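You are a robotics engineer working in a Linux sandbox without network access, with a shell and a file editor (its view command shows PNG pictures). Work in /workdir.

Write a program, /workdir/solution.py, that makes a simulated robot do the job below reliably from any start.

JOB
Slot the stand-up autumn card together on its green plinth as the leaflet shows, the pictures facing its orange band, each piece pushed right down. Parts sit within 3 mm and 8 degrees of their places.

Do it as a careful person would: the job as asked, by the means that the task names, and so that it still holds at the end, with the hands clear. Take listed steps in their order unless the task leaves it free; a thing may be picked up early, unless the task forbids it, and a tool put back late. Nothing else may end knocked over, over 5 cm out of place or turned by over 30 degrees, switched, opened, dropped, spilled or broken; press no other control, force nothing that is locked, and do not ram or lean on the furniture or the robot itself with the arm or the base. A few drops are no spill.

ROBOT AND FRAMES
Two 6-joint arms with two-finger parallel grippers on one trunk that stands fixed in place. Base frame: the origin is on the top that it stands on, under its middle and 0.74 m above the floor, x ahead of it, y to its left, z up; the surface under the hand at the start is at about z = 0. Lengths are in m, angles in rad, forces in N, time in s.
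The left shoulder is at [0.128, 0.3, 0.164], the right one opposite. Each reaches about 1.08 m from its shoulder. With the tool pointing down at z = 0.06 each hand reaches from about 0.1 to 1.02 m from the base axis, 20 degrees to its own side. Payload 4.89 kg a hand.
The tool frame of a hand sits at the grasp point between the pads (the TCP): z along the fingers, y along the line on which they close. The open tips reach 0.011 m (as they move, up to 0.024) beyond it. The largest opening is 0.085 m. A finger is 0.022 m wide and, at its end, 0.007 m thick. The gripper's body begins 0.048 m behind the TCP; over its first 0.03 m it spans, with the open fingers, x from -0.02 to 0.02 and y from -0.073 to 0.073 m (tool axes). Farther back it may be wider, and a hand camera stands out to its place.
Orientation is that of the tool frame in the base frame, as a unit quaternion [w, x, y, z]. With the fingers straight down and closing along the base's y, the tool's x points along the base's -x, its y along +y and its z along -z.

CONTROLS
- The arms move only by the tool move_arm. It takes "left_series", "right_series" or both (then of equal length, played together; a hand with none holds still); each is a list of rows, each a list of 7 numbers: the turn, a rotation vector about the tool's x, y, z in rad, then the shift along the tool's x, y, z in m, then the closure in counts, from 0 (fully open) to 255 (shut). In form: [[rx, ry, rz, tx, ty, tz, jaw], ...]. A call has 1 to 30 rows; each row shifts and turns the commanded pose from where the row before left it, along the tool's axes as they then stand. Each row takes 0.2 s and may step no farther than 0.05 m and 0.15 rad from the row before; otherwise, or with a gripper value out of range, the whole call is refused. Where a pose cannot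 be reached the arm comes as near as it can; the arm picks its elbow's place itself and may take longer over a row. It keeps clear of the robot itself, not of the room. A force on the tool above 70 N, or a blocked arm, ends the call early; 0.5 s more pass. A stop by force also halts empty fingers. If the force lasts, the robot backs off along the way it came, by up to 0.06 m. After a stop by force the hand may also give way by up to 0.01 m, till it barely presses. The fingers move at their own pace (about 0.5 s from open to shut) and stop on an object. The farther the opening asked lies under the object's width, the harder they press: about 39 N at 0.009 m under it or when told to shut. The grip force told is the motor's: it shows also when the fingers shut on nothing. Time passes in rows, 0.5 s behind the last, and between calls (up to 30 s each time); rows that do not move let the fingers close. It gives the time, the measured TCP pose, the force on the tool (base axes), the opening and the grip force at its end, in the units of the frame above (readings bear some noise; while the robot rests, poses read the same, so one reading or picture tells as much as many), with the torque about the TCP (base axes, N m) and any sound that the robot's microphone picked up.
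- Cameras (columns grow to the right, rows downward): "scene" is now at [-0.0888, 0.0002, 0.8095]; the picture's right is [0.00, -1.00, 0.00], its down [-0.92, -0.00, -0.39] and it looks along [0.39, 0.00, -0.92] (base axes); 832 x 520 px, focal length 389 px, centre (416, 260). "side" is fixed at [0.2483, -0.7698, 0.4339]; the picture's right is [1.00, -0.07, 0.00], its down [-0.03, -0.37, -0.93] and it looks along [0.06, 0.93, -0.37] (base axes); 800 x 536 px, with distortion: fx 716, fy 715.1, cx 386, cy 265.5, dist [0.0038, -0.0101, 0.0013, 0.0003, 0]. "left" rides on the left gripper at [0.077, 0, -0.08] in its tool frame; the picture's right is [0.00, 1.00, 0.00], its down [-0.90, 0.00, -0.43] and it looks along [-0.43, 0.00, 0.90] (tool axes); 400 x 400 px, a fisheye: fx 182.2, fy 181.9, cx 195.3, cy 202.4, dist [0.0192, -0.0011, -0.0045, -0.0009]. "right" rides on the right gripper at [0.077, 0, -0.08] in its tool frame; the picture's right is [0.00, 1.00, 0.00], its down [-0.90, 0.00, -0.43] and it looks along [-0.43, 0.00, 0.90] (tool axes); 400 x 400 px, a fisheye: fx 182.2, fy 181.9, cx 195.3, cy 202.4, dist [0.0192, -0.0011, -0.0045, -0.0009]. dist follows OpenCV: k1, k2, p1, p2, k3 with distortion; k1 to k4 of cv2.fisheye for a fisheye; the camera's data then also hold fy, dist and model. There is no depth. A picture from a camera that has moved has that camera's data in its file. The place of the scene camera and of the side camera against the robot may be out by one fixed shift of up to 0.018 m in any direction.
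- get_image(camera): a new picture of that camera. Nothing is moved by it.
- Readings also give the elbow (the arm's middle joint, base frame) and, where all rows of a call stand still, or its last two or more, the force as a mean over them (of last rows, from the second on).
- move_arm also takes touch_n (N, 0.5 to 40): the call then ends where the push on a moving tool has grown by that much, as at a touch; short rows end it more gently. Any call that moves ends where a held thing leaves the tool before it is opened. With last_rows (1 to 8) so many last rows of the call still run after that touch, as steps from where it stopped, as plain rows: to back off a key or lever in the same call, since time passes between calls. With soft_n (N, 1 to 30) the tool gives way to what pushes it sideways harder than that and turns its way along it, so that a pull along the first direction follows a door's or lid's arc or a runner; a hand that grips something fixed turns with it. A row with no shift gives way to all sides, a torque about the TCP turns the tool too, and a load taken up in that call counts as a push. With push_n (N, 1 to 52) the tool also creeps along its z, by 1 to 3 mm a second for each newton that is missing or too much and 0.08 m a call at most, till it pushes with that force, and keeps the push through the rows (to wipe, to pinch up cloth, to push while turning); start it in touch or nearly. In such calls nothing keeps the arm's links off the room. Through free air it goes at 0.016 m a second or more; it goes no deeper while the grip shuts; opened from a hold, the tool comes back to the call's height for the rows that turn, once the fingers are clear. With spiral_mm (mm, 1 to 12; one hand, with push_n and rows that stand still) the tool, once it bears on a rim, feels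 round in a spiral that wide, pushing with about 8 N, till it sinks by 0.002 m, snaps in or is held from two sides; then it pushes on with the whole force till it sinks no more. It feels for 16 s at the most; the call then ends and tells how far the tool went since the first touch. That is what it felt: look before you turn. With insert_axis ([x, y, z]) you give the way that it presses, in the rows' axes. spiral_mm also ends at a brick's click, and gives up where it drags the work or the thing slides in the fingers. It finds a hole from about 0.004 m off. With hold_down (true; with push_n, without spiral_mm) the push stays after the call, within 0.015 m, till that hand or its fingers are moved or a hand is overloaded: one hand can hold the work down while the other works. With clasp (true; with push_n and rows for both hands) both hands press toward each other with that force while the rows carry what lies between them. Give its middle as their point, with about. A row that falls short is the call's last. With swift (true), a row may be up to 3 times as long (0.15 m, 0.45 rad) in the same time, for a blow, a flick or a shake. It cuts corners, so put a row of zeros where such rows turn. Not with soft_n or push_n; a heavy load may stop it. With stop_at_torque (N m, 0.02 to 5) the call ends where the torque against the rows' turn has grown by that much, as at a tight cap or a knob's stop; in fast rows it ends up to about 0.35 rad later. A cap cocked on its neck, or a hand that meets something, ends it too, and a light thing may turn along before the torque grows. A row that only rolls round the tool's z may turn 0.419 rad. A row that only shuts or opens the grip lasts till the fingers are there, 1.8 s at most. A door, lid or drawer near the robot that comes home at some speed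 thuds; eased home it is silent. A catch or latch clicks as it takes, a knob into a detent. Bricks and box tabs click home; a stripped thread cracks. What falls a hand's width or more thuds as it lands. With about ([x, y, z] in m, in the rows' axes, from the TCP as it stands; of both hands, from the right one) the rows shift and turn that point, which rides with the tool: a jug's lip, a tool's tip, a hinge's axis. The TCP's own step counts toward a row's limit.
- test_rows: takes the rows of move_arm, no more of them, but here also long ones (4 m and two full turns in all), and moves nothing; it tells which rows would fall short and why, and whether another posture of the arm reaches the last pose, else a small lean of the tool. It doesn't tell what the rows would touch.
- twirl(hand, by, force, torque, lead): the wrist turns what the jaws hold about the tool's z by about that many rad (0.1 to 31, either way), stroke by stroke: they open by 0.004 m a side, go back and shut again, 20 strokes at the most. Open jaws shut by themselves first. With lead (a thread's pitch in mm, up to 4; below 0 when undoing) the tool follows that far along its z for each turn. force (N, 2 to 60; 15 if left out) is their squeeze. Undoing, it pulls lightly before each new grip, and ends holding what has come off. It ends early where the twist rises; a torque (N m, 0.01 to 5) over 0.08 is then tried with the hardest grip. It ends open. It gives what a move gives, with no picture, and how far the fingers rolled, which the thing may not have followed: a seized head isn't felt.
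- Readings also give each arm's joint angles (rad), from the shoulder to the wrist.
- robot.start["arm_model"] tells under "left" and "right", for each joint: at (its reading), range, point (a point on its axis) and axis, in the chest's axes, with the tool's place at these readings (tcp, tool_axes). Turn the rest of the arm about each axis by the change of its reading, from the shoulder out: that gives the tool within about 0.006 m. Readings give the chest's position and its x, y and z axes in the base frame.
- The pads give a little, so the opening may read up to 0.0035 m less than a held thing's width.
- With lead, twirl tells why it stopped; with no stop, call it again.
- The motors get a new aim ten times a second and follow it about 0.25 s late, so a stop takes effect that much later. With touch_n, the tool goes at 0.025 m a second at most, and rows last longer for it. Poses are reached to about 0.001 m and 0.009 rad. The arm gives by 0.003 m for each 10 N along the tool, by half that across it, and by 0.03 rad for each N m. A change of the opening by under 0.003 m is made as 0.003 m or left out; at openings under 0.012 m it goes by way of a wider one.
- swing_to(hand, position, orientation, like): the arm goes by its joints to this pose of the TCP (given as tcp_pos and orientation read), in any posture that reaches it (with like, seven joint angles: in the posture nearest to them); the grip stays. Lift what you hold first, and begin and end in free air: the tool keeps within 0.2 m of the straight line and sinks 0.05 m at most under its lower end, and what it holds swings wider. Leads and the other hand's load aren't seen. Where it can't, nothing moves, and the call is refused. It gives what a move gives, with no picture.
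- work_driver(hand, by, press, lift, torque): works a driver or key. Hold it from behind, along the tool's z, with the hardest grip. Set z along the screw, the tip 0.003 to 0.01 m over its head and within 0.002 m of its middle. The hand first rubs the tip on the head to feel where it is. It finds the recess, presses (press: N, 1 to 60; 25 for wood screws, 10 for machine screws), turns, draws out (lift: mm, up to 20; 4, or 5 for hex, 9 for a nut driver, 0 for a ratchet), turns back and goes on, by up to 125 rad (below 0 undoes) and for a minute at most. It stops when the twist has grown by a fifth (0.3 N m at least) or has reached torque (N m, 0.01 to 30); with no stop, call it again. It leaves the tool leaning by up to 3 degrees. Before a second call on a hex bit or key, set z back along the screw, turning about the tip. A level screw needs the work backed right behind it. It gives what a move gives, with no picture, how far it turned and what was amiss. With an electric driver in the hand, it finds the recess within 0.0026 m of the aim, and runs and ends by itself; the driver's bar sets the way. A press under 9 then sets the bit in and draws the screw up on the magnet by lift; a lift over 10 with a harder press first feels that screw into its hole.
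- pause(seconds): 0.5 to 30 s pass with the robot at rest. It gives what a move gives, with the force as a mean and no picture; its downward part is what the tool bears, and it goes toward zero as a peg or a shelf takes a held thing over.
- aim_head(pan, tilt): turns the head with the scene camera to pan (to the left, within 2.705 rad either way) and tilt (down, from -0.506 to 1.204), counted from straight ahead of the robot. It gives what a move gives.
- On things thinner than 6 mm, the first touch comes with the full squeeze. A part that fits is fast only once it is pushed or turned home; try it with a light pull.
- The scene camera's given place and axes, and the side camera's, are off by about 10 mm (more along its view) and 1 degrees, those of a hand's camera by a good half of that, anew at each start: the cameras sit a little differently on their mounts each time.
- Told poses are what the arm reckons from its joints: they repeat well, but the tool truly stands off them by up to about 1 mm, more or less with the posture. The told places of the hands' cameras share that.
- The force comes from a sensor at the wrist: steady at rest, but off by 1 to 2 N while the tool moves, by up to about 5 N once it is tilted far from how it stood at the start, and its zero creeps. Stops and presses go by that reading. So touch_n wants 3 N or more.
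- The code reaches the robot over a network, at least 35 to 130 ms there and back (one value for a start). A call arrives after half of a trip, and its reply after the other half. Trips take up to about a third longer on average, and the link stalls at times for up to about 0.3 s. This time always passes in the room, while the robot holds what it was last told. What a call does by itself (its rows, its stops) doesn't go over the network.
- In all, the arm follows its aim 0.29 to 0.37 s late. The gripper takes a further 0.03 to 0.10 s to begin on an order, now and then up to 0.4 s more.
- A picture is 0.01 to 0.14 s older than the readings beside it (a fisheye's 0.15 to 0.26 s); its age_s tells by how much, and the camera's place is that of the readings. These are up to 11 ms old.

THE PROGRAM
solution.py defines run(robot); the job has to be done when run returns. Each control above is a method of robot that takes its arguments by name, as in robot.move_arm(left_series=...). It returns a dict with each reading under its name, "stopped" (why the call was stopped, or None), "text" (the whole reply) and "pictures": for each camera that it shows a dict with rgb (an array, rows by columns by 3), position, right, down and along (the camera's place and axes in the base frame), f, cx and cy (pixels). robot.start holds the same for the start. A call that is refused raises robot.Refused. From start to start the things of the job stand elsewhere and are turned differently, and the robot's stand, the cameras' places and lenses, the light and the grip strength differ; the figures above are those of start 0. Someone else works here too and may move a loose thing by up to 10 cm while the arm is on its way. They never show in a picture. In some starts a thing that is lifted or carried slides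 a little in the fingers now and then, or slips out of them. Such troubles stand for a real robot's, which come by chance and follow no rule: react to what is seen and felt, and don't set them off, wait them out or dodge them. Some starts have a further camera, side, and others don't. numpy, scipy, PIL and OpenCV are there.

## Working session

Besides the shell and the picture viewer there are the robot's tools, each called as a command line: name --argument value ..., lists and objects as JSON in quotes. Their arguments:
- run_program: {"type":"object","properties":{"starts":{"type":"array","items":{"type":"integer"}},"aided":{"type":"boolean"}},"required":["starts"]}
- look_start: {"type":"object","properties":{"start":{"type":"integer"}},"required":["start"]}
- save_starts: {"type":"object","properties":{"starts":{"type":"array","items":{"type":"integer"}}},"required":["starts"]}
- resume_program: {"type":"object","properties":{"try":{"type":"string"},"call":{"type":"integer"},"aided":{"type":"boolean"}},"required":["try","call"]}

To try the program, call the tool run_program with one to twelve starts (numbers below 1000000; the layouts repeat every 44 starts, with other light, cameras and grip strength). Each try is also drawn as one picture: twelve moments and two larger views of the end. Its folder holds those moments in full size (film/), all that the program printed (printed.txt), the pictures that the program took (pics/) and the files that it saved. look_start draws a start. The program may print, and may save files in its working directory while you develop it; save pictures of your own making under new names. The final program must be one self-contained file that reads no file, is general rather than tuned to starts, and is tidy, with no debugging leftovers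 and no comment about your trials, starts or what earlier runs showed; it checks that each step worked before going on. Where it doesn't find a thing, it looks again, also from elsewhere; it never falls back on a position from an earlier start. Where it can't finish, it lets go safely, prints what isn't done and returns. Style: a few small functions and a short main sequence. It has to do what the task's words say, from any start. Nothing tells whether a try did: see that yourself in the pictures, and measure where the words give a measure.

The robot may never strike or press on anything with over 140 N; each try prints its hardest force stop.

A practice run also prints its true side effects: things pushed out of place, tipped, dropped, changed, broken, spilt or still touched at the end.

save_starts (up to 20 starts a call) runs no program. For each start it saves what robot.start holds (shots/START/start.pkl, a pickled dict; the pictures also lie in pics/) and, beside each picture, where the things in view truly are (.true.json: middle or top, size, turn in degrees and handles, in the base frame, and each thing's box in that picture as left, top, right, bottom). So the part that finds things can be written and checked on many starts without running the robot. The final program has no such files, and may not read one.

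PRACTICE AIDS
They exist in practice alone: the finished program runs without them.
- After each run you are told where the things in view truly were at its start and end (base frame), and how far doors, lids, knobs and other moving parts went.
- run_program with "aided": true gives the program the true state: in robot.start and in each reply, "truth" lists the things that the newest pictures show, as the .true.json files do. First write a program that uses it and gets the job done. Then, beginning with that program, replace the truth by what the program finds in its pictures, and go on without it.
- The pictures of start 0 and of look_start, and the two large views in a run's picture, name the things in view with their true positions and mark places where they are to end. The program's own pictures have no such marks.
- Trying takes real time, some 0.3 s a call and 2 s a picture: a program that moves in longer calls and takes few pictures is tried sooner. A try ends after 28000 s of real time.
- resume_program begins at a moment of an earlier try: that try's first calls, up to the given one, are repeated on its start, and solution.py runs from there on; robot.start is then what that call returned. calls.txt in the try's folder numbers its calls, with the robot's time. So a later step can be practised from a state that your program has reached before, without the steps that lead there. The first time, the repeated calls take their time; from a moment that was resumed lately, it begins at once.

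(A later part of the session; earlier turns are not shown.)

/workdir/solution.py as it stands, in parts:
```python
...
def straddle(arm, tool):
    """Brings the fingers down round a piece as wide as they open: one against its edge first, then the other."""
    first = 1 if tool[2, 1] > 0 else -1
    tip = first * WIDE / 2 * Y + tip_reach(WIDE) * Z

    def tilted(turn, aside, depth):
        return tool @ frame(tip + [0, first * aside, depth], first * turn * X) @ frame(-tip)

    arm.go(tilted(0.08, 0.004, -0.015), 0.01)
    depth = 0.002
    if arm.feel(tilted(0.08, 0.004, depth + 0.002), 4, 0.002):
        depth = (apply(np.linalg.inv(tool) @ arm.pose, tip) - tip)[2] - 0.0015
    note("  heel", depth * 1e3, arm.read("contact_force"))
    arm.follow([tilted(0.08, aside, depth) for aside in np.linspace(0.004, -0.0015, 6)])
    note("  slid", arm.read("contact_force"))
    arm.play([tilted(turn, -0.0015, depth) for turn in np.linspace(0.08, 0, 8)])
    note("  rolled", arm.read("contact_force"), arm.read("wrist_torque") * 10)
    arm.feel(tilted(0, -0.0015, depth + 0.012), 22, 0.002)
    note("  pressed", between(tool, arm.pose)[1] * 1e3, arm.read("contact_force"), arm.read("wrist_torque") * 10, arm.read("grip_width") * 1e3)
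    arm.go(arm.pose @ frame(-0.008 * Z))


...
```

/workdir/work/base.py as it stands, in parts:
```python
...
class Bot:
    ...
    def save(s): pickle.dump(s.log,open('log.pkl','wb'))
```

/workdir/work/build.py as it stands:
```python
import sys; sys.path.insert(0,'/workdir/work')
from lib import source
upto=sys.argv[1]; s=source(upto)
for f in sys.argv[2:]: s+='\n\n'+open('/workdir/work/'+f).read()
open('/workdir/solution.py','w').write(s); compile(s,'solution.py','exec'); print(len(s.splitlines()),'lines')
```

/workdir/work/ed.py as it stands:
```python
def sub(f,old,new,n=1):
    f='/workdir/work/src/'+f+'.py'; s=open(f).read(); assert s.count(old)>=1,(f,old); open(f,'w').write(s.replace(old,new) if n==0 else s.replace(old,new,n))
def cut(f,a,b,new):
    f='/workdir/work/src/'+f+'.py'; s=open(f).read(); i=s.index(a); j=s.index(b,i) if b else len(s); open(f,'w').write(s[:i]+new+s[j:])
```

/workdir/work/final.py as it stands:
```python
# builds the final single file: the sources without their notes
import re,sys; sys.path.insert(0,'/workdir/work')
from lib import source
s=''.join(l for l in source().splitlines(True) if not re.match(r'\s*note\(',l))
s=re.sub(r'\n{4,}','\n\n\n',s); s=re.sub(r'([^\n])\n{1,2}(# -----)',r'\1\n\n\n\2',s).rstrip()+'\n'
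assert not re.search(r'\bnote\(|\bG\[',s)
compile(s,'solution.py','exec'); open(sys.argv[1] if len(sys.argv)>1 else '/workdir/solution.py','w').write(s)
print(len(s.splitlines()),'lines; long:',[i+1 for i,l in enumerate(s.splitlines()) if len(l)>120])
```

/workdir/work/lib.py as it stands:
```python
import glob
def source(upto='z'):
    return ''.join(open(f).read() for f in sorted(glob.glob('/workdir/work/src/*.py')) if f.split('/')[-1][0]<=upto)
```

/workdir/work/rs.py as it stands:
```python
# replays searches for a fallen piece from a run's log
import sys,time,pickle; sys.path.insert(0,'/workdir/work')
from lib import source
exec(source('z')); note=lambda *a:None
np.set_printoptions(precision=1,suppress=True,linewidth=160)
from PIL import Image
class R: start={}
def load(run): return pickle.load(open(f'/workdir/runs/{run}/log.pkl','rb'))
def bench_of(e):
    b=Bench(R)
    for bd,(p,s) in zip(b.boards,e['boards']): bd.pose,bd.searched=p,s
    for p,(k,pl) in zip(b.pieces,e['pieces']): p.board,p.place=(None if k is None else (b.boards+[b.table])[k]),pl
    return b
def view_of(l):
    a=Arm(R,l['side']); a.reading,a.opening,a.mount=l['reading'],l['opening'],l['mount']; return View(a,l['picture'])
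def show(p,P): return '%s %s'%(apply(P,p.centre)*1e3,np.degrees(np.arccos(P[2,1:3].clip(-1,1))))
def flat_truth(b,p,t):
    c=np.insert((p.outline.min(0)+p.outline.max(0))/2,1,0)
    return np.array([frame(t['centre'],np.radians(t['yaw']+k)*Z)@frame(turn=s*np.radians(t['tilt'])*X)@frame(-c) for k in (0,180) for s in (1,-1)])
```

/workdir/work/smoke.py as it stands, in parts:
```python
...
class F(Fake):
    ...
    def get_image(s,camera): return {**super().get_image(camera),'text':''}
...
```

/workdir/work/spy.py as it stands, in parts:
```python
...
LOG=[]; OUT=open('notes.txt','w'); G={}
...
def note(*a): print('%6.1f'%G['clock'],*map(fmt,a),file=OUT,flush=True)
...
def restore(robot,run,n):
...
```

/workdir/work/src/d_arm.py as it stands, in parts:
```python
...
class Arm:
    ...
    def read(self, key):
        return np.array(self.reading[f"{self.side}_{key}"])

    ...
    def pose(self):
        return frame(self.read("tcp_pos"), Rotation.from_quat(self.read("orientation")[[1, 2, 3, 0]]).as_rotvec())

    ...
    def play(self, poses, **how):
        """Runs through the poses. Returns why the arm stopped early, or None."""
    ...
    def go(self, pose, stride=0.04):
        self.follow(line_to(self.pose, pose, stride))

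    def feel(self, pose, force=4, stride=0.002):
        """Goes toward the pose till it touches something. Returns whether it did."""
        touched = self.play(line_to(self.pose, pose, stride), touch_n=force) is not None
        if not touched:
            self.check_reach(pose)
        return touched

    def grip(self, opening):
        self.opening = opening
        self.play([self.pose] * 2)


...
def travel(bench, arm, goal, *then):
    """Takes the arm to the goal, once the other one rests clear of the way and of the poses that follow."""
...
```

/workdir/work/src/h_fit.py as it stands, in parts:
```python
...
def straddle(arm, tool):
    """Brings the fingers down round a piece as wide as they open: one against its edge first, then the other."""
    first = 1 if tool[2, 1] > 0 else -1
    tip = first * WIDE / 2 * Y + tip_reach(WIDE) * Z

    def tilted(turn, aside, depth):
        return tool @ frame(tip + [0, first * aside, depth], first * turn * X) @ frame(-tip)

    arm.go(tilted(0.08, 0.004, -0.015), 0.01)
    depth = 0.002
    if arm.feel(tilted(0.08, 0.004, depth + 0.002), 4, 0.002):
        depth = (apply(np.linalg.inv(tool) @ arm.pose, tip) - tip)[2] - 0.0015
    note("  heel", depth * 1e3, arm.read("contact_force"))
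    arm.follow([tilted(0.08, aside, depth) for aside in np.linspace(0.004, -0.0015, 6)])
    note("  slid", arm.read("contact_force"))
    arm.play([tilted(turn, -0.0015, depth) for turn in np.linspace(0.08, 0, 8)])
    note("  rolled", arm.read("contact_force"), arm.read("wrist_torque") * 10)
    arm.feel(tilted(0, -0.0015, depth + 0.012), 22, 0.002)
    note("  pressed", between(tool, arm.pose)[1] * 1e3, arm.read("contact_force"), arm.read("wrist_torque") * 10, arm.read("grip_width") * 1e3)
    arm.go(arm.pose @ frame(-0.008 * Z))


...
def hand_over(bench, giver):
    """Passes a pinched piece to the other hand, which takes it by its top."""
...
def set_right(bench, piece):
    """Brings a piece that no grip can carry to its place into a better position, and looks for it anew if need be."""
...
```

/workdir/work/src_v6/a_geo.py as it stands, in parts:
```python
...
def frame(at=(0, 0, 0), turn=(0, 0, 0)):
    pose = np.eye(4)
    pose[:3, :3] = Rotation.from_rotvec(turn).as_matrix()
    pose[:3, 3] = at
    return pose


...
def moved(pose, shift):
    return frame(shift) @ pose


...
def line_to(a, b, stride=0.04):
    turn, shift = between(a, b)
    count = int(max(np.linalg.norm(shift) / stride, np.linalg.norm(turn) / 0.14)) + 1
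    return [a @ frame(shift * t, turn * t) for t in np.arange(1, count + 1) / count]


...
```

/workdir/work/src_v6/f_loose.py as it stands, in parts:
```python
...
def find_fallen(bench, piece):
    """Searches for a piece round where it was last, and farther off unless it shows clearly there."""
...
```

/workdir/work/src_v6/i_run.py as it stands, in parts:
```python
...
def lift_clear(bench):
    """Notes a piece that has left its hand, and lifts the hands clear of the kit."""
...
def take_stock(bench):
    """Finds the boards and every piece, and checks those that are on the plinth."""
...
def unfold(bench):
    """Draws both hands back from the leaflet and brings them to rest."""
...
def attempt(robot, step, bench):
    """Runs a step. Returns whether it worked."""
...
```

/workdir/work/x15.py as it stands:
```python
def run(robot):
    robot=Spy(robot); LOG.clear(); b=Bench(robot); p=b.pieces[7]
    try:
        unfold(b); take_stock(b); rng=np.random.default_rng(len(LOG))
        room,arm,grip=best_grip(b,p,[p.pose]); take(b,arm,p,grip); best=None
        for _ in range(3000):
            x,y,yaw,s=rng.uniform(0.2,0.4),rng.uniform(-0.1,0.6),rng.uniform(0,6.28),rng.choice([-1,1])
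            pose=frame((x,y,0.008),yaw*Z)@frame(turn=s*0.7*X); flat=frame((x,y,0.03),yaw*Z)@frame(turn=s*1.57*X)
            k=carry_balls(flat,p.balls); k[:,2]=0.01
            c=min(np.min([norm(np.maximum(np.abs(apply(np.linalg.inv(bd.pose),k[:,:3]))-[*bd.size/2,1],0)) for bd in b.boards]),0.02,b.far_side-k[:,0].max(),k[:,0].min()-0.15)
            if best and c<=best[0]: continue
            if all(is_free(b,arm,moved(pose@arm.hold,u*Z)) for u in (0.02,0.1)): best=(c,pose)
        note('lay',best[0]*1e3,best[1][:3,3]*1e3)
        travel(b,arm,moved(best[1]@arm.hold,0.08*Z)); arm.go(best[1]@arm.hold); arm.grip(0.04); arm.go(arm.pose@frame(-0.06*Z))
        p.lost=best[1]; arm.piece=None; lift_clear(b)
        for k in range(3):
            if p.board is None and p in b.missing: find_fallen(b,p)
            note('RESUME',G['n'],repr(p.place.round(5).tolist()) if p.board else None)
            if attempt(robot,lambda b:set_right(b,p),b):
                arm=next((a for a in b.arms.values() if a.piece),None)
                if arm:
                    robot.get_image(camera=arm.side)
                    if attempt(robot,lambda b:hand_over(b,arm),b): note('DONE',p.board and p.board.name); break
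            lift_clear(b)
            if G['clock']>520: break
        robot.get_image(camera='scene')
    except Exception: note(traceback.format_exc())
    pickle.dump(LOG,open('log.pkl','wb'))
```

run_program --starts '[187,181]' --aided true

```text
start 187: the program ran to its end; ended at 24 s after 16 calls; force stops 0; side effects: none; picture: runs/038_start187/film.png
truly, at the start (base frame, m): green slotted plinth middle [0.216, -0.106, 0.007], turned 179.0 degrees; yellow birch leaf cut-out middle [0.372, -0.273, 0.046], turned -91.0 degrees; red maple leaf cut-out middle [0.085, 0.146, 0.044], turned -98.0 degrees; green beech leaf cut-out middle [0.37, -0.348, 0.047], turned -91.0 degrees; acorn cut-out middle [0.232, -0.27, 0.029], turned -91.0 degrees; acorn cut-out middle [0.3, -0.347, 0.029], turned -91.0 degrees; pumpkin cut-out middle [0.099, 0.235, 0.031], turned -98.0 degrees; toadstool cut-out middle [0.302, -0.271, 0.031], turned -91.0 degrees; woodgrain backdrop middle [0.27, 0.164, 0.053], turned -98.0 degrees; tree panel middle [0.221, 0.227, 0.063], turned -98.0 degrees; tree panel middle [0.206, 0.129, 0.063], turned -98.0 degrees; greeting banner middle [0.151, 0.182, 0.02], turned -98.0 degrees; leaflet middle [0.557, -0.142, 0.133], turned -75.0 degrees; blue birch mask middle [0.446, -0.468, 0.016], turned -65.0 degrees; small slotted holder middle [0.301, -0.307, 0.008], turned -91.0 degrees; blue large acorn mask middle [0.388, -0.488, 0.016], turned -105.0 degrees
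truly, at the end (base frame, m): green slotted plinth middle [0.216, -0.106, 0.007], turned 179.0 degrees; yellow birch leaf cut-out middle [0.372, -0.273, 0.046], turned -91.0 degrees; red maple leaf cut-out middle [0.085, 0.146, 0.044], turned -98.0 degrees; green beech leaf cut-out middle [0.37, -0.348, 0.047], turned -91.0 degrees; acorn cut-out middle [0.232, -0.27, 0.029], turned -91.0 degrees; acorn cut-out middle [0.3, -0.347, 0.029], turned -91.0 degrees; pumpkin cut-out middle [0.099, 0.235, 0.031], turned -98.0 degrees; toadstool cut-out middle [0.302, -0.271, 0.031], turned -91.0 degrees; woodgrain backdrop middle [0.27, 0.164, 0.053], turned -98.0 degrees; tree panel middle [0.221, 0.227, 0.063], turned -98.0 degrees; tree panel middle [0.206, 0.129, 0.063], turned -98.0 degrees; greeting banner middle [0.151, 0.182, 0.02], turned -98.0 degrees; small slotted holder middle [0.301, -0.307, 0.008], turned -91.0 degrees; leaflet middle [0.557, -0.142, 0.133], turned -75.0 degrees; blue birch mask middle [0.446, -0.468, 0.016], turned -65.0 degrees; blue large acorn mask middle [0.388, -0.488, 0.016], turned -105.0 degrees

start 181: the program ran to its end; ended at 25 s after 16 calls; force stops 0; side effects: none; picture: runs/038_start181/film.png
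truly, at the start (base frame, m): green slotted plinth middle [0.395, -0.043, 0.007], turned 107.0 degrees; yellow birch leaf cut-out middle [0.402, -0.248, 0.046], turned -97.0 degrees; red maple leaf cut-out middle [0.186, 0.172, 0.044], turned -79.0 degrees; green beech leaf cut-out middle [0.393, -0.323, 0.047], turned -97.0 degrees; acorn cut-out middle [0.263, -0.231, 0.029], turned -97.0 degrees; acorn cut-out middle [0.323, -0.315, 0.029], turned -97.0 degrees; pumpkin cut-out middle [0.169, 0.26, 0.031], turned -79.0 degrees; toadstool cut-out middle [0.332, -0.24, 0.031], turned -97.0 degrees; woodgrain backdrop middle [0.354, 0.252, 0.053], turned -79.0 degrees; tree panel middle [0.286, 0.294, 0.063], turned -79.0 degrees; tree panel middle [0.306, 0.196, 0.063], turned -79.0 degrees; greeting banner middle [0.236, 0.228, 0.02], turned -79.0 degrees; leaflet middle [0.609, -0.05, 0.133], turned -90.0 degrees; blue birch mask middle [0.446, -0.418, 0.016], turned -65.0 degrees; blue beech mask middle [0.44, -0.466, 0.016], turned -80.0 degrees; black mask tile middle [0.42, -0.47, 0.004], turned -90.0 degrees
truly, at the end (base frame, m): green slotted plinth middle [0.395, -0.043, 0.007], turned 107.0 degrees; yellow birch leaf cut-out middle [0.402, -0.248, 0.046], turned -97.0 degrees; red maple leaf cut-out middle [0.186, 0.172, 0.044], turned -79.0 degrees; green beech leaf cut-out middle [0.393, -0.323, 0.047], turned -97.0 degrees; acorn cut-out middle [0.263, -0.231, 0.029], turned -97.0 degrees; acorn cut-out middle [0.323, -0.315, 0.029], turned -97.0 degrees; pumpkin cut-out middle [0.169, 0.26, 0.031], turned -79.0 degrees; toadstool cut-out middle [0.332, -0.24, 0.031], turned -97.0 degrees; woodgrain backdrop middle [0.354, 0.252, 0.053],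 turned -79.0 degrees; tree panel middle [0.286, 0.294, 0.063], turned -79.0 degrees; tree panel middle [0.306, 0.196, 0.063], turned -79.0 degrees; greeting banner middle [0.236, 0.228, 0.02], turned -79.0 degrees; small slotted holder middle [0.328, -0.275, 0.008], turned -97.0 degrees; blue large acorn mask middle [0.388, -0.438, 0.016], turned -105.0 degrees; blue birch mask middle [0.446, -0.418, 0.016], turned -65.0 degrees; leaflet middle [0.609, -0.05, 0.133], turned -90.0 degrees
```

```bash
cd /workdir/work; tail -12 ../runs/038_start187/notes.txt
```

```text
    seen += sightings(bench, visit(bench, arm, pose))
                             ~~~~~^^^^^^^^^^^^^^^^^^
  File "solution.py", line 820, in visit
    return look(arm)
  File "solution.py", line 621, in look
    return View(arm, arm.robot.get_image(camera=arm.side)["pictures"][arm.side])
                     ~~~~~~~~~~~~~~~~~~~^^^^^^^^^^^^^^^^^
  File "solution.py", line 1888, in call
    a=G['bench'].arms.get(kw['camera'])
      ~^^^^^^^^^
KeyError: 'bench'
```

```bash
cd /workdir/work; sed -i "s/b=Bench(robot); p=b.pieces\[7\]/G['bench']=b=Bench(robot); p=b.pieces[7]/" x15.py; python build.py z spy.py x15.py
```

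```text
1941 lines
```

run_program --starts '[187,181]' --aided true

```text
start 187: the program ran to its end; ended at 155 s after 105 calls; force stops 0; side effects: none; picture: runs/039_start187/film.png
truly, at the start (base frame, m): green slotted plinth middle [0.216, -0.106, 0.007], turned 179.0 degrees; yellow birch leaf cut-out middle [0.372, -0.273, 0.046], turned -91.0 degrees; red maple leaf cut-out middle [0.085, 0.146, 0.044], turned -98.0 degrees; green beech leaf cut-out middle [0.37, -0.348, 0.047], turned -91.0 degrees; acorn cut-out middle [0.232, -0.27, 0.029], turned -91.0 degrees; acorn cut-out middle [0.3, -0.347, 0.029], turned -91.0 degrees; pumpkin cut-out middle [0.099, 0.235, 0.031], turned -98.0 degrees; toadstool cut-out middle [0.302, -0.271, 0.031], turned -91.0 degrees; woodgrain backdrop middle [0.27, 0.164, 0.053], turned -98.0 degrees; tree panel middle [0.221, 0.227, 0.063], turned -98.0 degrees; tree panel middle [0.206, 0.129, 0.063], turned -98.0 degrees; greeting banner middle [0.151, 0.182, 0.02], turned -98.0 degrees; leaflet middle [0.557, -0.142, 0.133], turned -75.0 degrees; blue birch mask middle [0.446, -0.468, 0.016], turned -65.0 degrees; small slotted holder middle [0.301, -0.307, 0.008], turned -91.0 degrees; blue large acorn mask middle [0.388, -0.488, 0.016], turned -105.0 degrees
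truly, at the end (base frame, m): green slotted plinth middle [0.216, -0.106, 0.007], turned 179.0 degrees; yellow birch leaf cut-out middle [0.372, -0.273, 0.046], turned -91.0 degrees; red maple leaf cut-out middle [0.085, 0.146, 0.044], turned -98.0 degrees; green beech leaf cut-out middle [0.37, -0.348, 0.047], turned -91.0 degrees; acorn cut-out middle [0.232, -0.27, 0.029], turned -91.0 degrees; acorn cut-out middle [0.3, -0.347, 0.029], turned -91.0 degrees; pumpkin cut-out middle [0.099, 0.235, 0.031], turned -98.0 degrees; toadstool cut-out middle [0.302, -0.271, 0.031], turned -91.0 degrees; woodgrain backdrop middle [0.27, 0.164, 0.053], turned -98.0 degrees; tree panel middle [0.221, 0.227, 0.063], turned -98.0 degrees; tree panel middle [0.206, 0.129, 0.063], turned -98.0 degrees; greeting banner middle [0.151, 0.182, 0.02], turned -98.0 degrees; large slotted holder middle [0.181, 0.177, 0.008], turned -98.0 degrees; small slotted holder middle [0.301, -0.307, 0.008], turned -91.0 degrees; blue birch mask middle [0.446, -0.468, 0.016], turned -65.0 degrees; blue large acorn mask middle [0.388, -0.488, 0.016], turned -105.0 degrees

start 181: the program ran to its end; ended at 160 s after 113 calls; force stops 0; side effects: none; picture: runs/039_start181/film.png
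truly, at the start (base frame, m): green slotted plinth middle [0.395, -0.043, 0.007], turned 107.0 degrees; yellow birch leaf cut-out middle [0.402, -0.248, 0.046], turned -97.0 degrees; red maple leaf cut-out middle [0.186, 0.172, 0.044], turned -79.0 degrees; green beech leaf cut-out middle [0.393, -0.323, 0.047], turned -97.0 degrees; acorn cut-out middle [0.263, -0.231, 0.029], turned -97.0 degrees; acorn cut-out middle [0.323, -0.315, 0.029], turned -97.0 degrees; pumpkin cut-out middle [0.169, 0.26, 0.031], turned -79.0 degrees; toadstool cut-out middle [0.332, -0.24, 0.031], turned -97.0 degrees; woodgrain backdrop middle [0.354, 0.252, 0.053], turned -79.0 degrees; tree panel middle [0.286, 0.294, 0.063], turned -79.0 degrees; tree panel middle [0.306, 0.196, 0.063], turned -79.0 degrees; greeting banner middle [0.236, 0.228, 0.02], turned -79.0 degrees; leaflet middle [0.609, -0.05, 0.133], turned -90.0 degrees; blue birch mask middle [0.446, -0.418, 0.016], turned -65.0 degrees; blue beech mask middle [0.44, -0.466, 0.016], turned -80.0 degrees; black mask tile middle [0.42, -0.47, 0.004], turned -90.0 degrees
truly, at the end (base frame, m): green slotted plinth middle [0.395, -0.043, 0.007], turned 107.0 degrees; yellow birch leaf cut-out middle [0.402, -0.248, 0.046], turned -97.0 degrees; red maple leaf cut-out middle [0.186, 0.172, 0.044], turned -79.0 degrees; green beech leaf cut-out middle [0.393, -0.323, 0.047], turned -97.0 degrees; acorn cut-out middle [0.263, -0.231, 0.029], turned -97.0 degrees; acorn cut-out middle [0.323, -0.315, 0.029], turned -97.0 degrees; pumpkin cut-out middle [0.168, 0.26, 0.031], turned -79.0 degrees; toadstool cut-out middle [0.332, -0.24, 0.031], turned -97.0 degrees; woodgrain backdrop middle [0.326, 0.503, 0.002],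 turned -146.0 degrees; tree panel middle [0.286, 0.294, 0.063], turned -78.0 degrees; tree panel middle [0.306, 0.196, 0.063], turned -79.0 degrees; greeting banner middle [0.236, 0.228, 0.02], turned -79.0 degrees; folded yellow t-shirt middle [0.307, 0.685, 0.031], turned -89.0 degrees; folded yellow t-shirt middle [0.31, 0.689, 0.01], turned -91.0 degrees; large slotted holder middle [0.266, 0.234, 0.008], turned -79.0 degrees; blue large acorn mask middle [0.388, -0.438, 0.016], turned -105.0 degrees
```

```bash
cd /workdir/runs; for r in 039_start187 039_start181; do echo $r; sed -n '/ lay /,$p' $r/notes.txt | grep -v "  see\|OFF" | cut -c1-170 | head -50; done
```

```text
039_start187
039_start181
 154.6 lay 20.00 [267.9 517.7   8. ]
 159.7 STOP 113 stopped in row 12 (left hand): the held thing left the tool; the commanded pose is now the measured one
 159.7 Traceback (most recent call last):
  File "solution.py", line 1927, in run
    travel(b,arm,moved(best[1]@arm.hold,0.08*Z)); arm.go(best[1]@arm.hold); arm.grip(0.04); arm.go(arm.pose@frame(-0.06*Z))
    ~~~~~~^^^^^^^^^^^^^^^^^^^^^^^^^^^^^^^^^^^^^^
  File "solution.py", line 554, in travel
    arm.follow(*legs)
    ~~~~~~~~~~^^^^^^^
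  File "solution.py", line 350, in follow
    raise Trouble(f"the {self.side} arm {stopped}")
<run_path>.Trouble: the left arm stopped in row 12 (left hand): the held thing left the tool; the commanded pose is now the measured one
```

```bash
cd /workdir/runs; tail -12 039_start187/notes.txt | cut -c1-200; tail -3 039_start181/calls.txt | cut -c1-150
```

```text
    sort_out(bench, {holder: board_views(bench, holder, holder.pose) for holder in bench.holders})
                             ~~~~~~~~~~~^^^^^^^^^^^^^^^^^^^^^^^^^^^^
  File "solution.py", line 928, in board_views
    return [(view, board_in(bench, view, board)) for view in views_round(bench, centre, *how)]
                   ~~~~~~~~^^^^^^^^^^^^^^^^^^^^
  File "solution.py", line 1898, in board_in
    try: return _board_in(bench,view,board)
                ~~~~~~~~~^^^^^^^^^^^^^^^^^^
  File "solution.py", line 921, in board_in
    raise Trouble(f"the {board.name} is not where it was")
<run_path>.Trouble: the large holder is not where it was

111 154.6 s move_arm
112 156.5 s move_arm
113 159.7 s move_arm
```

```bash
cd /workdir/work; grep "  see" ../runs/039_start187/notes.txt | tail -9 | cut -c1-100; grep "  see" ../runs/037_start187/notes.txt | head -9 | cut -c1-100; python - <<'EOF'
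s=open('x15.py').read()
s=s.replace("unfold(b); take_stock(b);","unfold(b)\n        while not attempt(robot,take_stock,b): pass\n       ")
s=s.replace("""        travel(b,arm,moved(best[1]@arm.hold,0.08*Z)); arm.go(best[1]@arm.hold); arm.grip(0.04); arm.go(arm.pose@frame(-0.06*Z))
        p.lost=best[1]; arm.piece=None; lift_clear(b)
""","""        try: travel(b,arm,moved(best[1]@arm.hold,0.08*Z)); arm.go(best[1]@arm.hold); arm.grip(0.04); arm.go(arm.pose@frame(-0.06*Z)); p.lost=best[1]; arm.piece=None
        except Trouble: pass
        lift_clear(b); p.slipped=False
""").replace("rng.uniform(-0.1,0.6)","rng.uniform(-0.1,0.47)").replace("find_fallen(b,p)\n","attempt(robot,lambda b:find_fallen(b,p),b)\n            if p.board is None: continue\n")
open('x15.py','w').write(s)
EOF
python build.py z spy.py x15.py
```

```text
 133.6   see 87 small holder 0.96 [-9.6 -3.9 -0.8]
 133.6   see 87 small holder 0.83 [-0.1  0.3  0.1]
 133.6   see 87 small holder 0.87 [-0.9  0.2 -0.1]
 133.6   see 87 small holder 0.85 [-0.5 -0.2 -0. ]
 154.9   see 105 large holder 0.33 [ 0.  0. -0.]
 133.6   see 85 small holder 0.96 [-19.1   0.9  -1.2]
 133.6   see 85 small holder 0.83 [ 0.1 -0.2 -0. ]
 133.6   see 85 small holder 0.79 [-0.3  0.3  0. ]
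 133.6   see 85 small holder 0.86 [-0.3  0.2 -0. ]
 155.2   see 103 large holder 0.61 [ -0.7 -13.6   0.1]
 155.2   see 103 large holder 0.59 [-0.1 -0.1  0. ]
 155.2   see 103 large holder 0.60 [-0.1  0.2 -0.1]
 155.2   see 103 large holder 0.68 [-0.3  0.   0.1]
 177.4   see 109 small holder 0.96 [ 0.6 -0.2 -0.1]
1945 lines
```

run_program --starts '[187,181]' --aided true

```text
start 187: the program ran to its end; ended at 459 s after 257 calls; force stops 0; side effects: none; picture: runs/040_start187/film.png
truly, at the start (base frame, m): green slotted plinth middle [0.216, -0.106, 0.007], turned 179.0 degrees; yellow birch leaf cut-out middle [0.372, -0.273, 0.046], turned -91.0 degrees; red maple leaf cut-out middle [0.085, 0.146, 0.044], turned -98.0 degrees; green beech leaf cut-out middle [0.37, -0.348, 0.047], turned -91.0 degrees; acorn cut-out middle [0.232, -0.27, 0.029], turned -91.0 degrees; acorn cut-out middle [0.3, -0.347, 0.029], turned -91.0 degrees; pumpkin cut-out middle [0.099, 0.235, 0.031], turned -98.0 degrees; toadstool cut-out middle [0.302, -0.271, 0.031], turned -91.0 degrees; woodgrain backdrop middle [0.27, 0.164, 0.053], turned -98.0 degrees; tree panel middle [0.221, 0.227, 0.063], turned -98.0 degrees; tree panel middle [0.206, 0.129, 0.063], turned -98.0 degrees; greeting banner middle [0.151, 0.182, 0.02], turned -98.0 degrees; leaflet middle [0.557, -0.142, 0.133], turned -75.0 degrees; blue birch mask middle [0.446, -0.468, 0.016], turned -65.0 degrees; small slotted holder middle [0.301, -0.307, 0.008], turned -91.0 degrees; blue large acorn mask middle [0.388, -0.488, 0.016], turned -105.0 degrees
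truly, at the end (base frame, m): green slotted plinth middle [0.216, -0.106, 0.007], turned 179.0 degrees; yellow birch leaf cut-out middle [0.372, -0.273, 0.046], turned -91.0 degrees; red maple leaf cut-out middle [0.086, 0.146, 0.044], turned -98.0 degrees; green beech leaf cut-out middle [0.37, -0.348, 0.047], turned -91.0 degrees; acorn cut-out middle [0.232, -0.27, 0.029], turned -91.0 degrees; acorn cut-out middle [0.3, -0.347, 0.029], turned -91.0 degrees; pumpkin cut-out middle [0.099, 0.235, 0.031], turned -98.0 degrees; toadstool cut-out middle [0.302, -0.271, 0.031], turned -91.0 degrees; woodgrain backdrop middle [0.277, 0.461, 0.023], turned 122.0 degrees; tree panel middle [0.221, 0.227, 0.063], turned -98.0 degrees; tree panel middle [0.206, 0.129, 0.063], turned -98.0 degrees; greeting banner middle [0.151, 0.182, 0.02], turned -98.0 degrees; large slotted holder middle [0.181, 0.177, 0.008], turned -98.0 degrees; small slotted holder middle [0.301, -0.307, 0.008], turned -91.0 degrees; blue large acorn mask middle [0.388, -0.488, 0.016], turned -105.0 degrees; blue birch mask middle [0.446, -0.468, 0.016], turned -65.0 degrees
the left arm fell short
the left arm fell short
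there is no clear way for the right arm

start 181: the program ran to its end; ended at 350 s after 218 calls; force stops 0; side effects: none; picture: runs/040_start181/film.png
truly, at the start (base frame, m): green slotted plinth middle [0.395, -0.043, 0.007], turned 107.0 degrees; yellow birch leaf cut-out middle [0.402, -0.248, 0.046], turned -97.0 degrees; red maple leaf cut-out middle [0.186, 0.172, 0.044], turned -79.0 degrees; green beech leaf cut-out middle [0.393, -0.323, 0.047], turned -97.0 degrees; acorn cut-out middle [0.263, -0.231, 0.029], turned -97.0 degrees; acorn cut-out middle [0.323, -0.315, 0.029], turned -97.0 degrees; pumpkin cut-out middle [0.169, 0.26, 0.031], turned -79.0 degrees; toadstool cut-out middle [0.332, -0.24, 0.031], turned -97.0 degrees; woodgrain backdrop middle [0.354, 0.252, 0.053], turned -79.0 degrees; tree panel middle [0.286, 0.294, 0.063], turned -79.0 degrees; tree panel middle [0.306, 0.196, 0.063], turned -79.0 degrees; greeting banner middle [0.236, 0.228, 0.02], turned -79.0 degrees; leaflet middle [0.609, -0.05, 0.133], turned -90.0 degrees; blue birch mask middle [0.446, -0.418, 0.016], turned -65.0 degrees; blue beech mask middle [0.44, -0.466, 0.016], turned -80.0 degrees; black mask tile middle [0.42, -0.47, 0.004], turned -90.0 degrees
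truly, at the end (base frame, m): green slotted plinth middle [0.395, -0.043, 0.007], turned 107.0 degrees; yellow birch leaf cut-out middle [0.402, -0.248, 0.046], turned -97.0 degrees; red maple leaf cut-out middle [0.186, 0.172, 0.044], turned -79.0 degrees; green beech leaf cut-out middle [0.393, -0.323, 0.047], turned -97.0 degrees; acorn cut-out middle [0.263, -0.231, 0.029], turned -97.0 degrees; acorn cut-out middle [0.323, -0.315, 0.029], turned -97.0 degrees; pumpkin cut-out middle [0.169, 0.26, 0.031], turned -79.0 degrees; toadstool cut-out middle [0.332, -0.24, 0.031], turned -97.0 degrees; woodgrain backdrop middle [0.364, 0.201, 0.053], turned -79.0 degrees; tree panel middle [0.286, 0.294, 0.063], turned -79.0 degrees; tree panel middle [0.306, 0.196, 0.063], turned -79.0 degrees; greeting banner middle [0.236, 0.228, 0.02], turned -79.0 degrees; leaflet middle [0.609, -0.05, 0.133], turned -90.0 degrees; large slotted holder middle [0.266, 0.234, 0.008], turned -79.0 degrees; blue large acorn mask middle [0.388, -0.438, 0.016], turned -105.0 degrees; blue birch mask middle [0.446, -0.418, 0.016], turned -65.0 degrees
```

```bash
cd /workdir/runs; for r in 040_start187 040_start181; do echo $r; sed -n '/ lay /,$p' $r/notes.txt | grep -v "  see\|OFF" | cut -c1-170 | head -50; done
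```

```text
040_start187
 171.8 lay 20.00 [243.2 453.6   8. ]
 245.4 FOUND backdrop 204.13 44.28 [279.7 462.2  23.7] [12.9 82.8]
 245.4   place table [237.8 437.2  17.5]
 245.4 RESUME 154 [[-0.52229, -0.01163, 0.85269, 0.23777], [0.83269, -0.22268, 0.507, 0.43725], [0.18398, 0.97482, 0.12599, 0.01749], [0.0, 0.0, 0.0, 1.0]]
 245.4 PINCH backdrop 5.00 left
 267.2   heel 2.00 [ 0.1  0.  -0.1]
 269.1   slid [ 0.2  0.1 -0.1]
 271.4   rolled [0.1 0.2 0.5] [-0.7 -0.4  0.3]
 273.3 TROUBLE 160 the left arm fell short
 337.8 FOUND backdrop 198.56 44.28 [279.  462.4  23.6] [12.5 83.3]
 337.8   place table [236.9 437.6  17.4]
 337.8 RESUME 202 [[-0.51772, -0.00626, 0.85553, 0.23691], [0.8359, -0.21679, 0.50425, 0.43761], [0.18231, 0.9762, 0.11747, 0.01743], [0.0, 0.0, 0.0, 1.0]]
 337.8 PINCH backdrop 5.00 left
 361.1   heel 2.00 [0.4 0.1 0.2]
 363.0   slid [0.3 0.4 0. ]
 365.3   rolled [0.1 0.  0.2] [ 0.1 -0.3  0.2]
 367.4 TROUBLE 209 the left arm fell short
 435.2 FOUND backdrop 187.30 44.28 [278.3 462.3  23.9] [12.9 82.8]
 435.2   place table [236.1 437.6  17.6]
 435.2 RESUME 251 [[-0.51557, -0.01245, 0.85676, 0.23613], [0.83658, -0.22352, 0.50018, 0.43763], [0.18527, 0.97462, 0.12565, 0.01762], [0.0, 0.0, 0.0, 1.0]]
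 435.2 PINCH backdrop 2.97 right
 435.2 TROUBLE 251 there is no clear way for the right arm
040_start181
 156.2 lay 20.00 [351.3 399.4   8. ]
 238.8 FOUND backdrop 77.44 44.28 [342.4 444.7   1.6] [ 1.1 91.1]
 238.8   place table [349.3 396.    1.5]
 238.8 RESUME 159 [[-0.99015, -0.0, -0.14004, 0.34929], [-0.14004, -0.0, 0.99015, 0.39602], [-0.0, 1.0, -0.0, 0.0015], [0.0, 0.0, 0.0, 1.0]]
 238.8 PINCH backdrop 5.00 left
 261.2   heel -1.63 [0.1 0.2 0.5]
 263.1   slid [ 0.2  0.2 -0.3]
 265.3   rolled [ 0.6 -0.3  0. ] [0.3 1.  0.3]
 267.1   pressed [-0.4  1.6  0.5] [1.  0.7 1.7] [-1.   0.1  0.4] 85.10
 269.4   pinch depth [-0.5  1.5  0.4]
 275.7   pinch 85.00 84.90 34.3 -0.10 [-0.9  0.   3.4]
 278.6   wedged 15.41
 280.4 HELD backdrop d=[-0.2 -2.9 -0.7] yaw+0 tilt90 z[0.05, 0.054]
 296.2   passed 3.20 [-0.2 -3.3  0.1] [ 2.2 -1.   0.9] [ 0.  -0.6  0.8]
 316.6 HELD backdrop d=[ 1.1 -1.  -0.4] yaw+0 tilt1 z[0.044, 0.141]
 321.9   lower backdrop 0.30
 348.5   again backdrop 93.37 27.25
 348.5 DONE large holder
```

```bash
cd /workdir/work; python - <<'EOF'
from rs import *
L=load('040_start187'); ls=[l for l in L if 135<l['n']<=154][-4:]
Image.fromarray(np.hstack([l['picture']['rgb'] for l in ls])).save('a.png'); print([t for t in ls[-1]['truth'] if 'backdrop' in t['name']])
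EOF
cat > /tmp/e.py <<'EOF'
import sys; sys.path.insert(0,'/workdir/work')
from ed import *
sub('h_fit','arm.feel(tilted(0, -0.0015, depth + 0.012), 22, 0.002)','arm.play(line_to(arm.pose, tilted(0, -0.0015, depth + 0.012), 0.002), touch_n=22)')
EOF
python /tmp/e.py; sed -n 155,162p ../runs/040_start187/calls.txt
```

```text
[{'name': 'woodgrain backdrop', 'centre': [0.278, 0.461, 0.023], 'size': [0.19, 0.003, 0.095], 'yaw': 122.0, 'tilt': 83, 'foot_top_z': [-0.001, 0.047]}]
155 263.2 s move_arm
156 264.5 s move_arm
157 267.2 s move_arm
158 269.1 s move_arm
159 271.4 s move_arm
160 273.3 s move_arm
161 274.4 s pause
162 275.5 s move_arm
```

View /workdir/work/a.png

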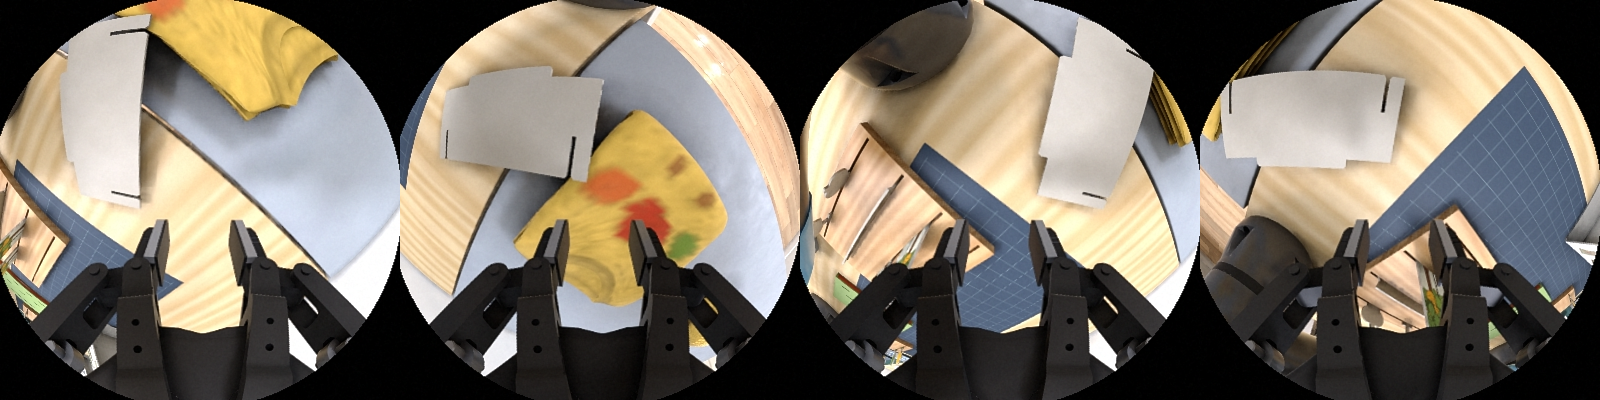

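```bash
cd /workdir/work; cat > x16.py <<'EOF'
def run(robot):
    robot,b,arm=restore(robot,'040_start187',154); LOG.clear(); p=b.pieces[7]
    p.board,p.place=b.table,np.array([[-0.52229, -0.01163, 0.85269, 0.23777], [0.83269, -0.22268, 0.507, 0.43725], [0.18398, 0.97482, 0.12599, 0.01749], [0.0, 0.0, 0.0, 1.0]])
    try:
        for k in range(2):
            if p in b.missing: attempt(robot,lambda b:find_fallen(b,p),b)
            if attempt(robot,lambda b:set_right(b,p),b):
                arm=next((a for a in b.arms.values() if a.piece),None)
                if arm:
                    robot.get_image(camera=arm.side)
                    if attempt(robot,lambda b:hand_over(b,arm),b): note('DONE',p.board and p.board.name); break
            lift_clear(b)
        robot.get_image(camera='scene')
    except Exception: note(traceback.format_exc())
EOF
python build.py z spy.py x16.py
```

```text
1927 lines
```

resume_program --try "040_start187" --call 154 --aided true

```text
start 187: the program ran to its end; ended at 331 s after 57 calls; force stops 0; side effects: none; picture: runs/041_start187/film.png
truly, at the start (base frame, m): green slotted plinth middle [0.216, -0.106, 0.007], turned 179.0 degrees; yellow birch leaf cut-out middle [0.372, -0.273, 0.046], turned -91.0 degrees; red maple leaf cut-out middle [0.085, 0.146, 0.044], turned -98.0 degrees; green beech leaf cut-out middle [0.37, -0.348, 0.047], turned -91.0 degrees; acorn cut-out middle [0.232, -0.27, 0.029], turned -91.0 degrees; acorn cut-out middle [0.3, -0.347, 0.029], turned -91.0 degrees; pumpkin cut-out middle [0.099, 0.235, 0.031], turned -98.0 degrees; toadstool cut-out middle [0.302, -0.271, 0.031], turned -91.0 degrees; woodgrain backdrop middle [0.27, 0.164, 0.053], turned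 -98.0 degrees; tree panel middle [0.221, 0.227, 0.063], turned -98.0 degrees; tree panel middle [0.206, 0.129, 0.063], turned -98.0 degrees; greeting banner middle [0.151, 0.182, 0.02], turned -98.0 degrees; leaflet middle [0.557, -0.142, 0.133], turned -75.0 degrees; blue birch mask middle [0.446, -0.468, 0.016], turned -65.0 degrees; small slotted holder middle [0.301, -0.307, 0.008], turned -91.0 degrees; blue large acorn mask middle [0.388, -0.488, 0.016], turned -105.0 degrees
truly, at the end (base frame, m): green slotted plinth middle [0.216, -0.106, 0.007], turned 179.0 degrees; yellow birch leaf cut-out middle [0.372, -0.273, 0.046], turned -91.0 degrees; red maple leaf cut-out middle [0.086, 0.146, 0.044], turned -98.0 degrees; green beech leaf cut-out middle [0.37, -0.348, 0.047], turned -91.0 degrees; acorn cut-out middle [0.232, -0.27, 0.029], turned -91.0 degrees; acorn cut-out middle [0.3, -0.347, 0.029], turned -91.0 degrees; pumpkin cut-out middle [0.099, 0.235, 0.031], turned -98.0 degrees; toadstool cut-out middle [0.302, -0.271, 0.031], turned -91.0 degrees; woodgrain backdrop middle [0.263, 0.115, 0.053], turned 81.0 degrees; tree panel middle [0.221, 0.227, 0.063], turned -98.0 degrees; tree panel middle [0.206, 0.129, 0.063], turned -98.0 degrees; greeting banner middle [0.151, 0.182, 0.02], turned -98.0 degrees; large slotted holder middle [0.181, 0.177, 0.008], turned -98.0 degrees; small slotted holder middle [0.301, -0.307, 0.008], turned -91.0 degrees; blue large acorn mask middle [0.388, -0.488, 0.016], turned -105.0 degrees; blue birch mask middle [0.446, -0.468, 0.016], turned -65.0 degrees
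```

```bash
cd /workdir/runs; grep -v "  see\|OFF" 041_start187/notes.txt | cut -c1-170 | head -40
```

```text
 246.7 PINCH backdrop 5.00 left
 254.5   heel 2.00 [-0.5  0.4  0.7]
 256.4   slid [ 0.2  0.6 -0.4]
 258.7   rolled [-0.2  0.4 -0.2] [-0.3 -0.5  0.2]
 260.6   pressed [ 0.2 -0.7  2.8] [-0.7  0.6  3.2] [-1.1  0.7  0. ] 85.00
 263.0   pinch depth [ 0.3 -0.7  2.7]
 269.7   pinch 85.00 84.60 21.4 2.27 [-0.6  0.1  0.1]
 269.7   wedged 0.00
 271.4 HELD backdrop d=[-0.7 -0.7  0.3] yaw-0 tilt83 z[0.047, 0.096]
 287.3   passed 2.70 [-2.1 -1.2  0.5] [ 1.5  0.3 -1.2] [ 0.3 -0.6 -0.3]
 304.4 HELD backdrop d=[ 0.1  0.9 -1.9] yaw-0 tilt0 z[0.044, 0.139]
 308.9   lower backdrop 1.40
 330.3   again backdrop 136.12 52.28
 330.3 DONE large holder
```

```bash
cd /workdir/work; sed -i 's/^PATIENCE = .*/PATIENCE = 4800/' src/d_arm.py; cat > /tmp/e.py <<'EOF'
import sys; sys.path.insert(0,'/workdir/work')
from ed import *
sub('h_fit','''    arm.go(tilted(0.08, 0.004, -0.015), 0.01)
    depth = 0.002
    if arm.feel(tilted(0.08, 0.004, depth + 0.002), 4, 0.002):
''','''    arm.go(tilted(0.08, 0.004, -0.015), 0.01)
    depth = 0.002
    if arm.feel(tilted(0.08, 0.004, depth + 0.002)):
''')
EOF
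python /tmp/e.py; cp -r src src_v7; timeout 200 python smoke.py 5 12; python final.py; cp /workdir/solution.py cand_042.py; python -m pyflakes /workdir/solution.py 2>&1 | head; sed -n '/^def straddle/,/^def hand_over/p' /workdir/solution.py; grep -n -i "start \|trial\|debug\|test\|truth" /workdir/solution.py | cut -c1-140
```

```text
The card stands on its plinth.
start 5 182 calls 397 s
The card stands on its plinth.
start 12 185 calls 388 s
1823 lines; long: []
python3.13: No module named pyflakes
def straddle(arm, tool):
    """Brings the fingers down round a piece as wide as they open: one against its edge first, then the other."""
    first = 1 if tool[2, 1] > 0 else -1
    tip = first * WIDE / 2 * Y + tip_reach(WIDE) * Z

    def tilted(turn, aside, depth):
        return tool @ frame(tip + [0, first * aside, depth], first * turn * X) @ frame(-tip)

    arm.go(tilted(0.08, 0.004, -0.015), 0.01)
    depth = 0.002
    if arm.feel(tilted(0.08, 0.004, depth + 0.002)):
        depth = (apply(np.linalg.inv(tool) @ arm.pose, tip) - tip)[2] - 0.0015
    arm.follow([tilted(0.08, aside, depth) for aside in np.linspace(0.004, -0.0015, 6)])
    arm.play([tilted(turn, -0.0015, depth) for turn in np.linspace(0.08, 0, 8)])
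    arm.play(line_to(arm.pose, tilted(0, -0.0015, depth + 0.012), 0.002), touch_n=22)
    arm.go(arm.pose @ frame(-0.008 * Z))


def pinch(bench, arm, piece, width, grip):
    """Takes a lying piece by its edges, closing in small steps with the fingertips on the ground, and lifts it."""
    arm.opening, tool = min(width + SPARE, WIDE), piece.pose @ grip
    travel(bench, arm, tool @ frame(-0.04 * Z), tool)
    piece.leave()
    piece.misses += 1
    if width == WIDE:
        straddle(arm, tool)
    arm.feel(arm.pose @ frame((0.008 - between(tool, arm.pose)[1][2]) * Z), 4, 0.003)
    if between(tool, arm.pose)[1][2] < -0.003:
        raise Trouble(f"the fingers met something on their way to the {piece.name}")
    for opening in np.linspace(arm.opening, width - SQUEEZE, 7)[1:]:
        stretch = tip_reach(max(opening, width)) - tip_reach(max(arm.opening, width))
        arm.opening = opening
        arm.play([arm.pose @ frame(-0.8 * stretch * Z)] * 2)
    depth = between(tool, arm.pose)[1][2]
    arm.piece, arm.hold = piece, grip @ frame(depth * Z)
    check_hold(arm)
    if depth < 0.003:
        wedge(bench, arm, width)
    arm.go(moved(arm.pose, -0.05 * tool[:3, 2]), 0.01)
    check_hold(arm)
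    piece.misses = 0


def hand_over(bench, giver):
179:        return cv2.pointPolygonTest(self.outline.astype(np.float32) * 1000, (x * 1000, z * 1000), True) / 1000
908:            trial = fit_board(view, board, pose @ frame(shift * X), things, (12, 6, 3, 1.5))
909:            best = trial if trial[1] > best[1] else best
1139:    """Improves poses by random trials, in rounds of (poses kept, trials for each, step). Returns the best first."""
1141:    for keep, trials, step in rounds:
1142:        poses = np.repeat(best_of(piece, poses, scores, keep), trials, 0)
1144:        moves[::trials] = 0
1146:        scores = in_parts(score, poses).reshape(-1, trials)
1147:        poses, scores = poses[np.arange(len(scores)) * trials + scores.argmax(1)], scores.max(1)
1300:def tightest_step(bench, shift):
1302:    trial, rooms = copy.copy(bench), [ROOMY]
1303:    trial.boards, trial.pieces = copy.deepcopy((bench.boards, bench.pieces))
1304:    trial.plinth.pose = moved(trial.plinth.pose, shift)
1305:    pair_up(trial)
1306:    for piece in trial.pieces:
1308:            start = [piece.pose] if piece.board in trial.holders else []
1309:            rooms.append(best_grip(trial, piece, start + [trial.plinth.pose @ piece.goal])[0])
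1310:            piece.board, piece.place = trial.plinth, piece.goal
1413:    start = gap(carry_balls(piece.pose, piece.balls), things)
1588:        return start @ frame(tip - (0.001 + 0.014 * np.sin(angle)) * Z, turn * axis) @ frame(-tip)
1679:    plinth, best = bench.plinth, (tightest_step(bench, 0 * X), None)
1689:            best = max(best, (min(room, tightest_step(bench, shift)), arm, pose, shift), key=FIRST)
```

```bash
cd /workdir/work; python - <<'EOF'
import ast,re,collections
s=open('/workdir/solution.py').read(); t=ast.parse(s)
names=[n.name for n in ast.walk(t) if isinstance(n,(ast.FunctionDef,ast.ClassDef))]+[x.id for n in t.body if isinstance(n,ast.Assign) for g in n.targets for x in ast.walk(g) if isinstance(x,ast.Name)]+[a.asname or a.name for n in t.body if isinstance(n,(ast.Import,ast.ImportFrom)) for a in n.names]
print('unused:',[n for n in names if len(re.findall(r'\b'+n+r'\b',s))<2 and n not in('run','__init__')])
EOF
```

```text
unused: ['LIGHT']
```

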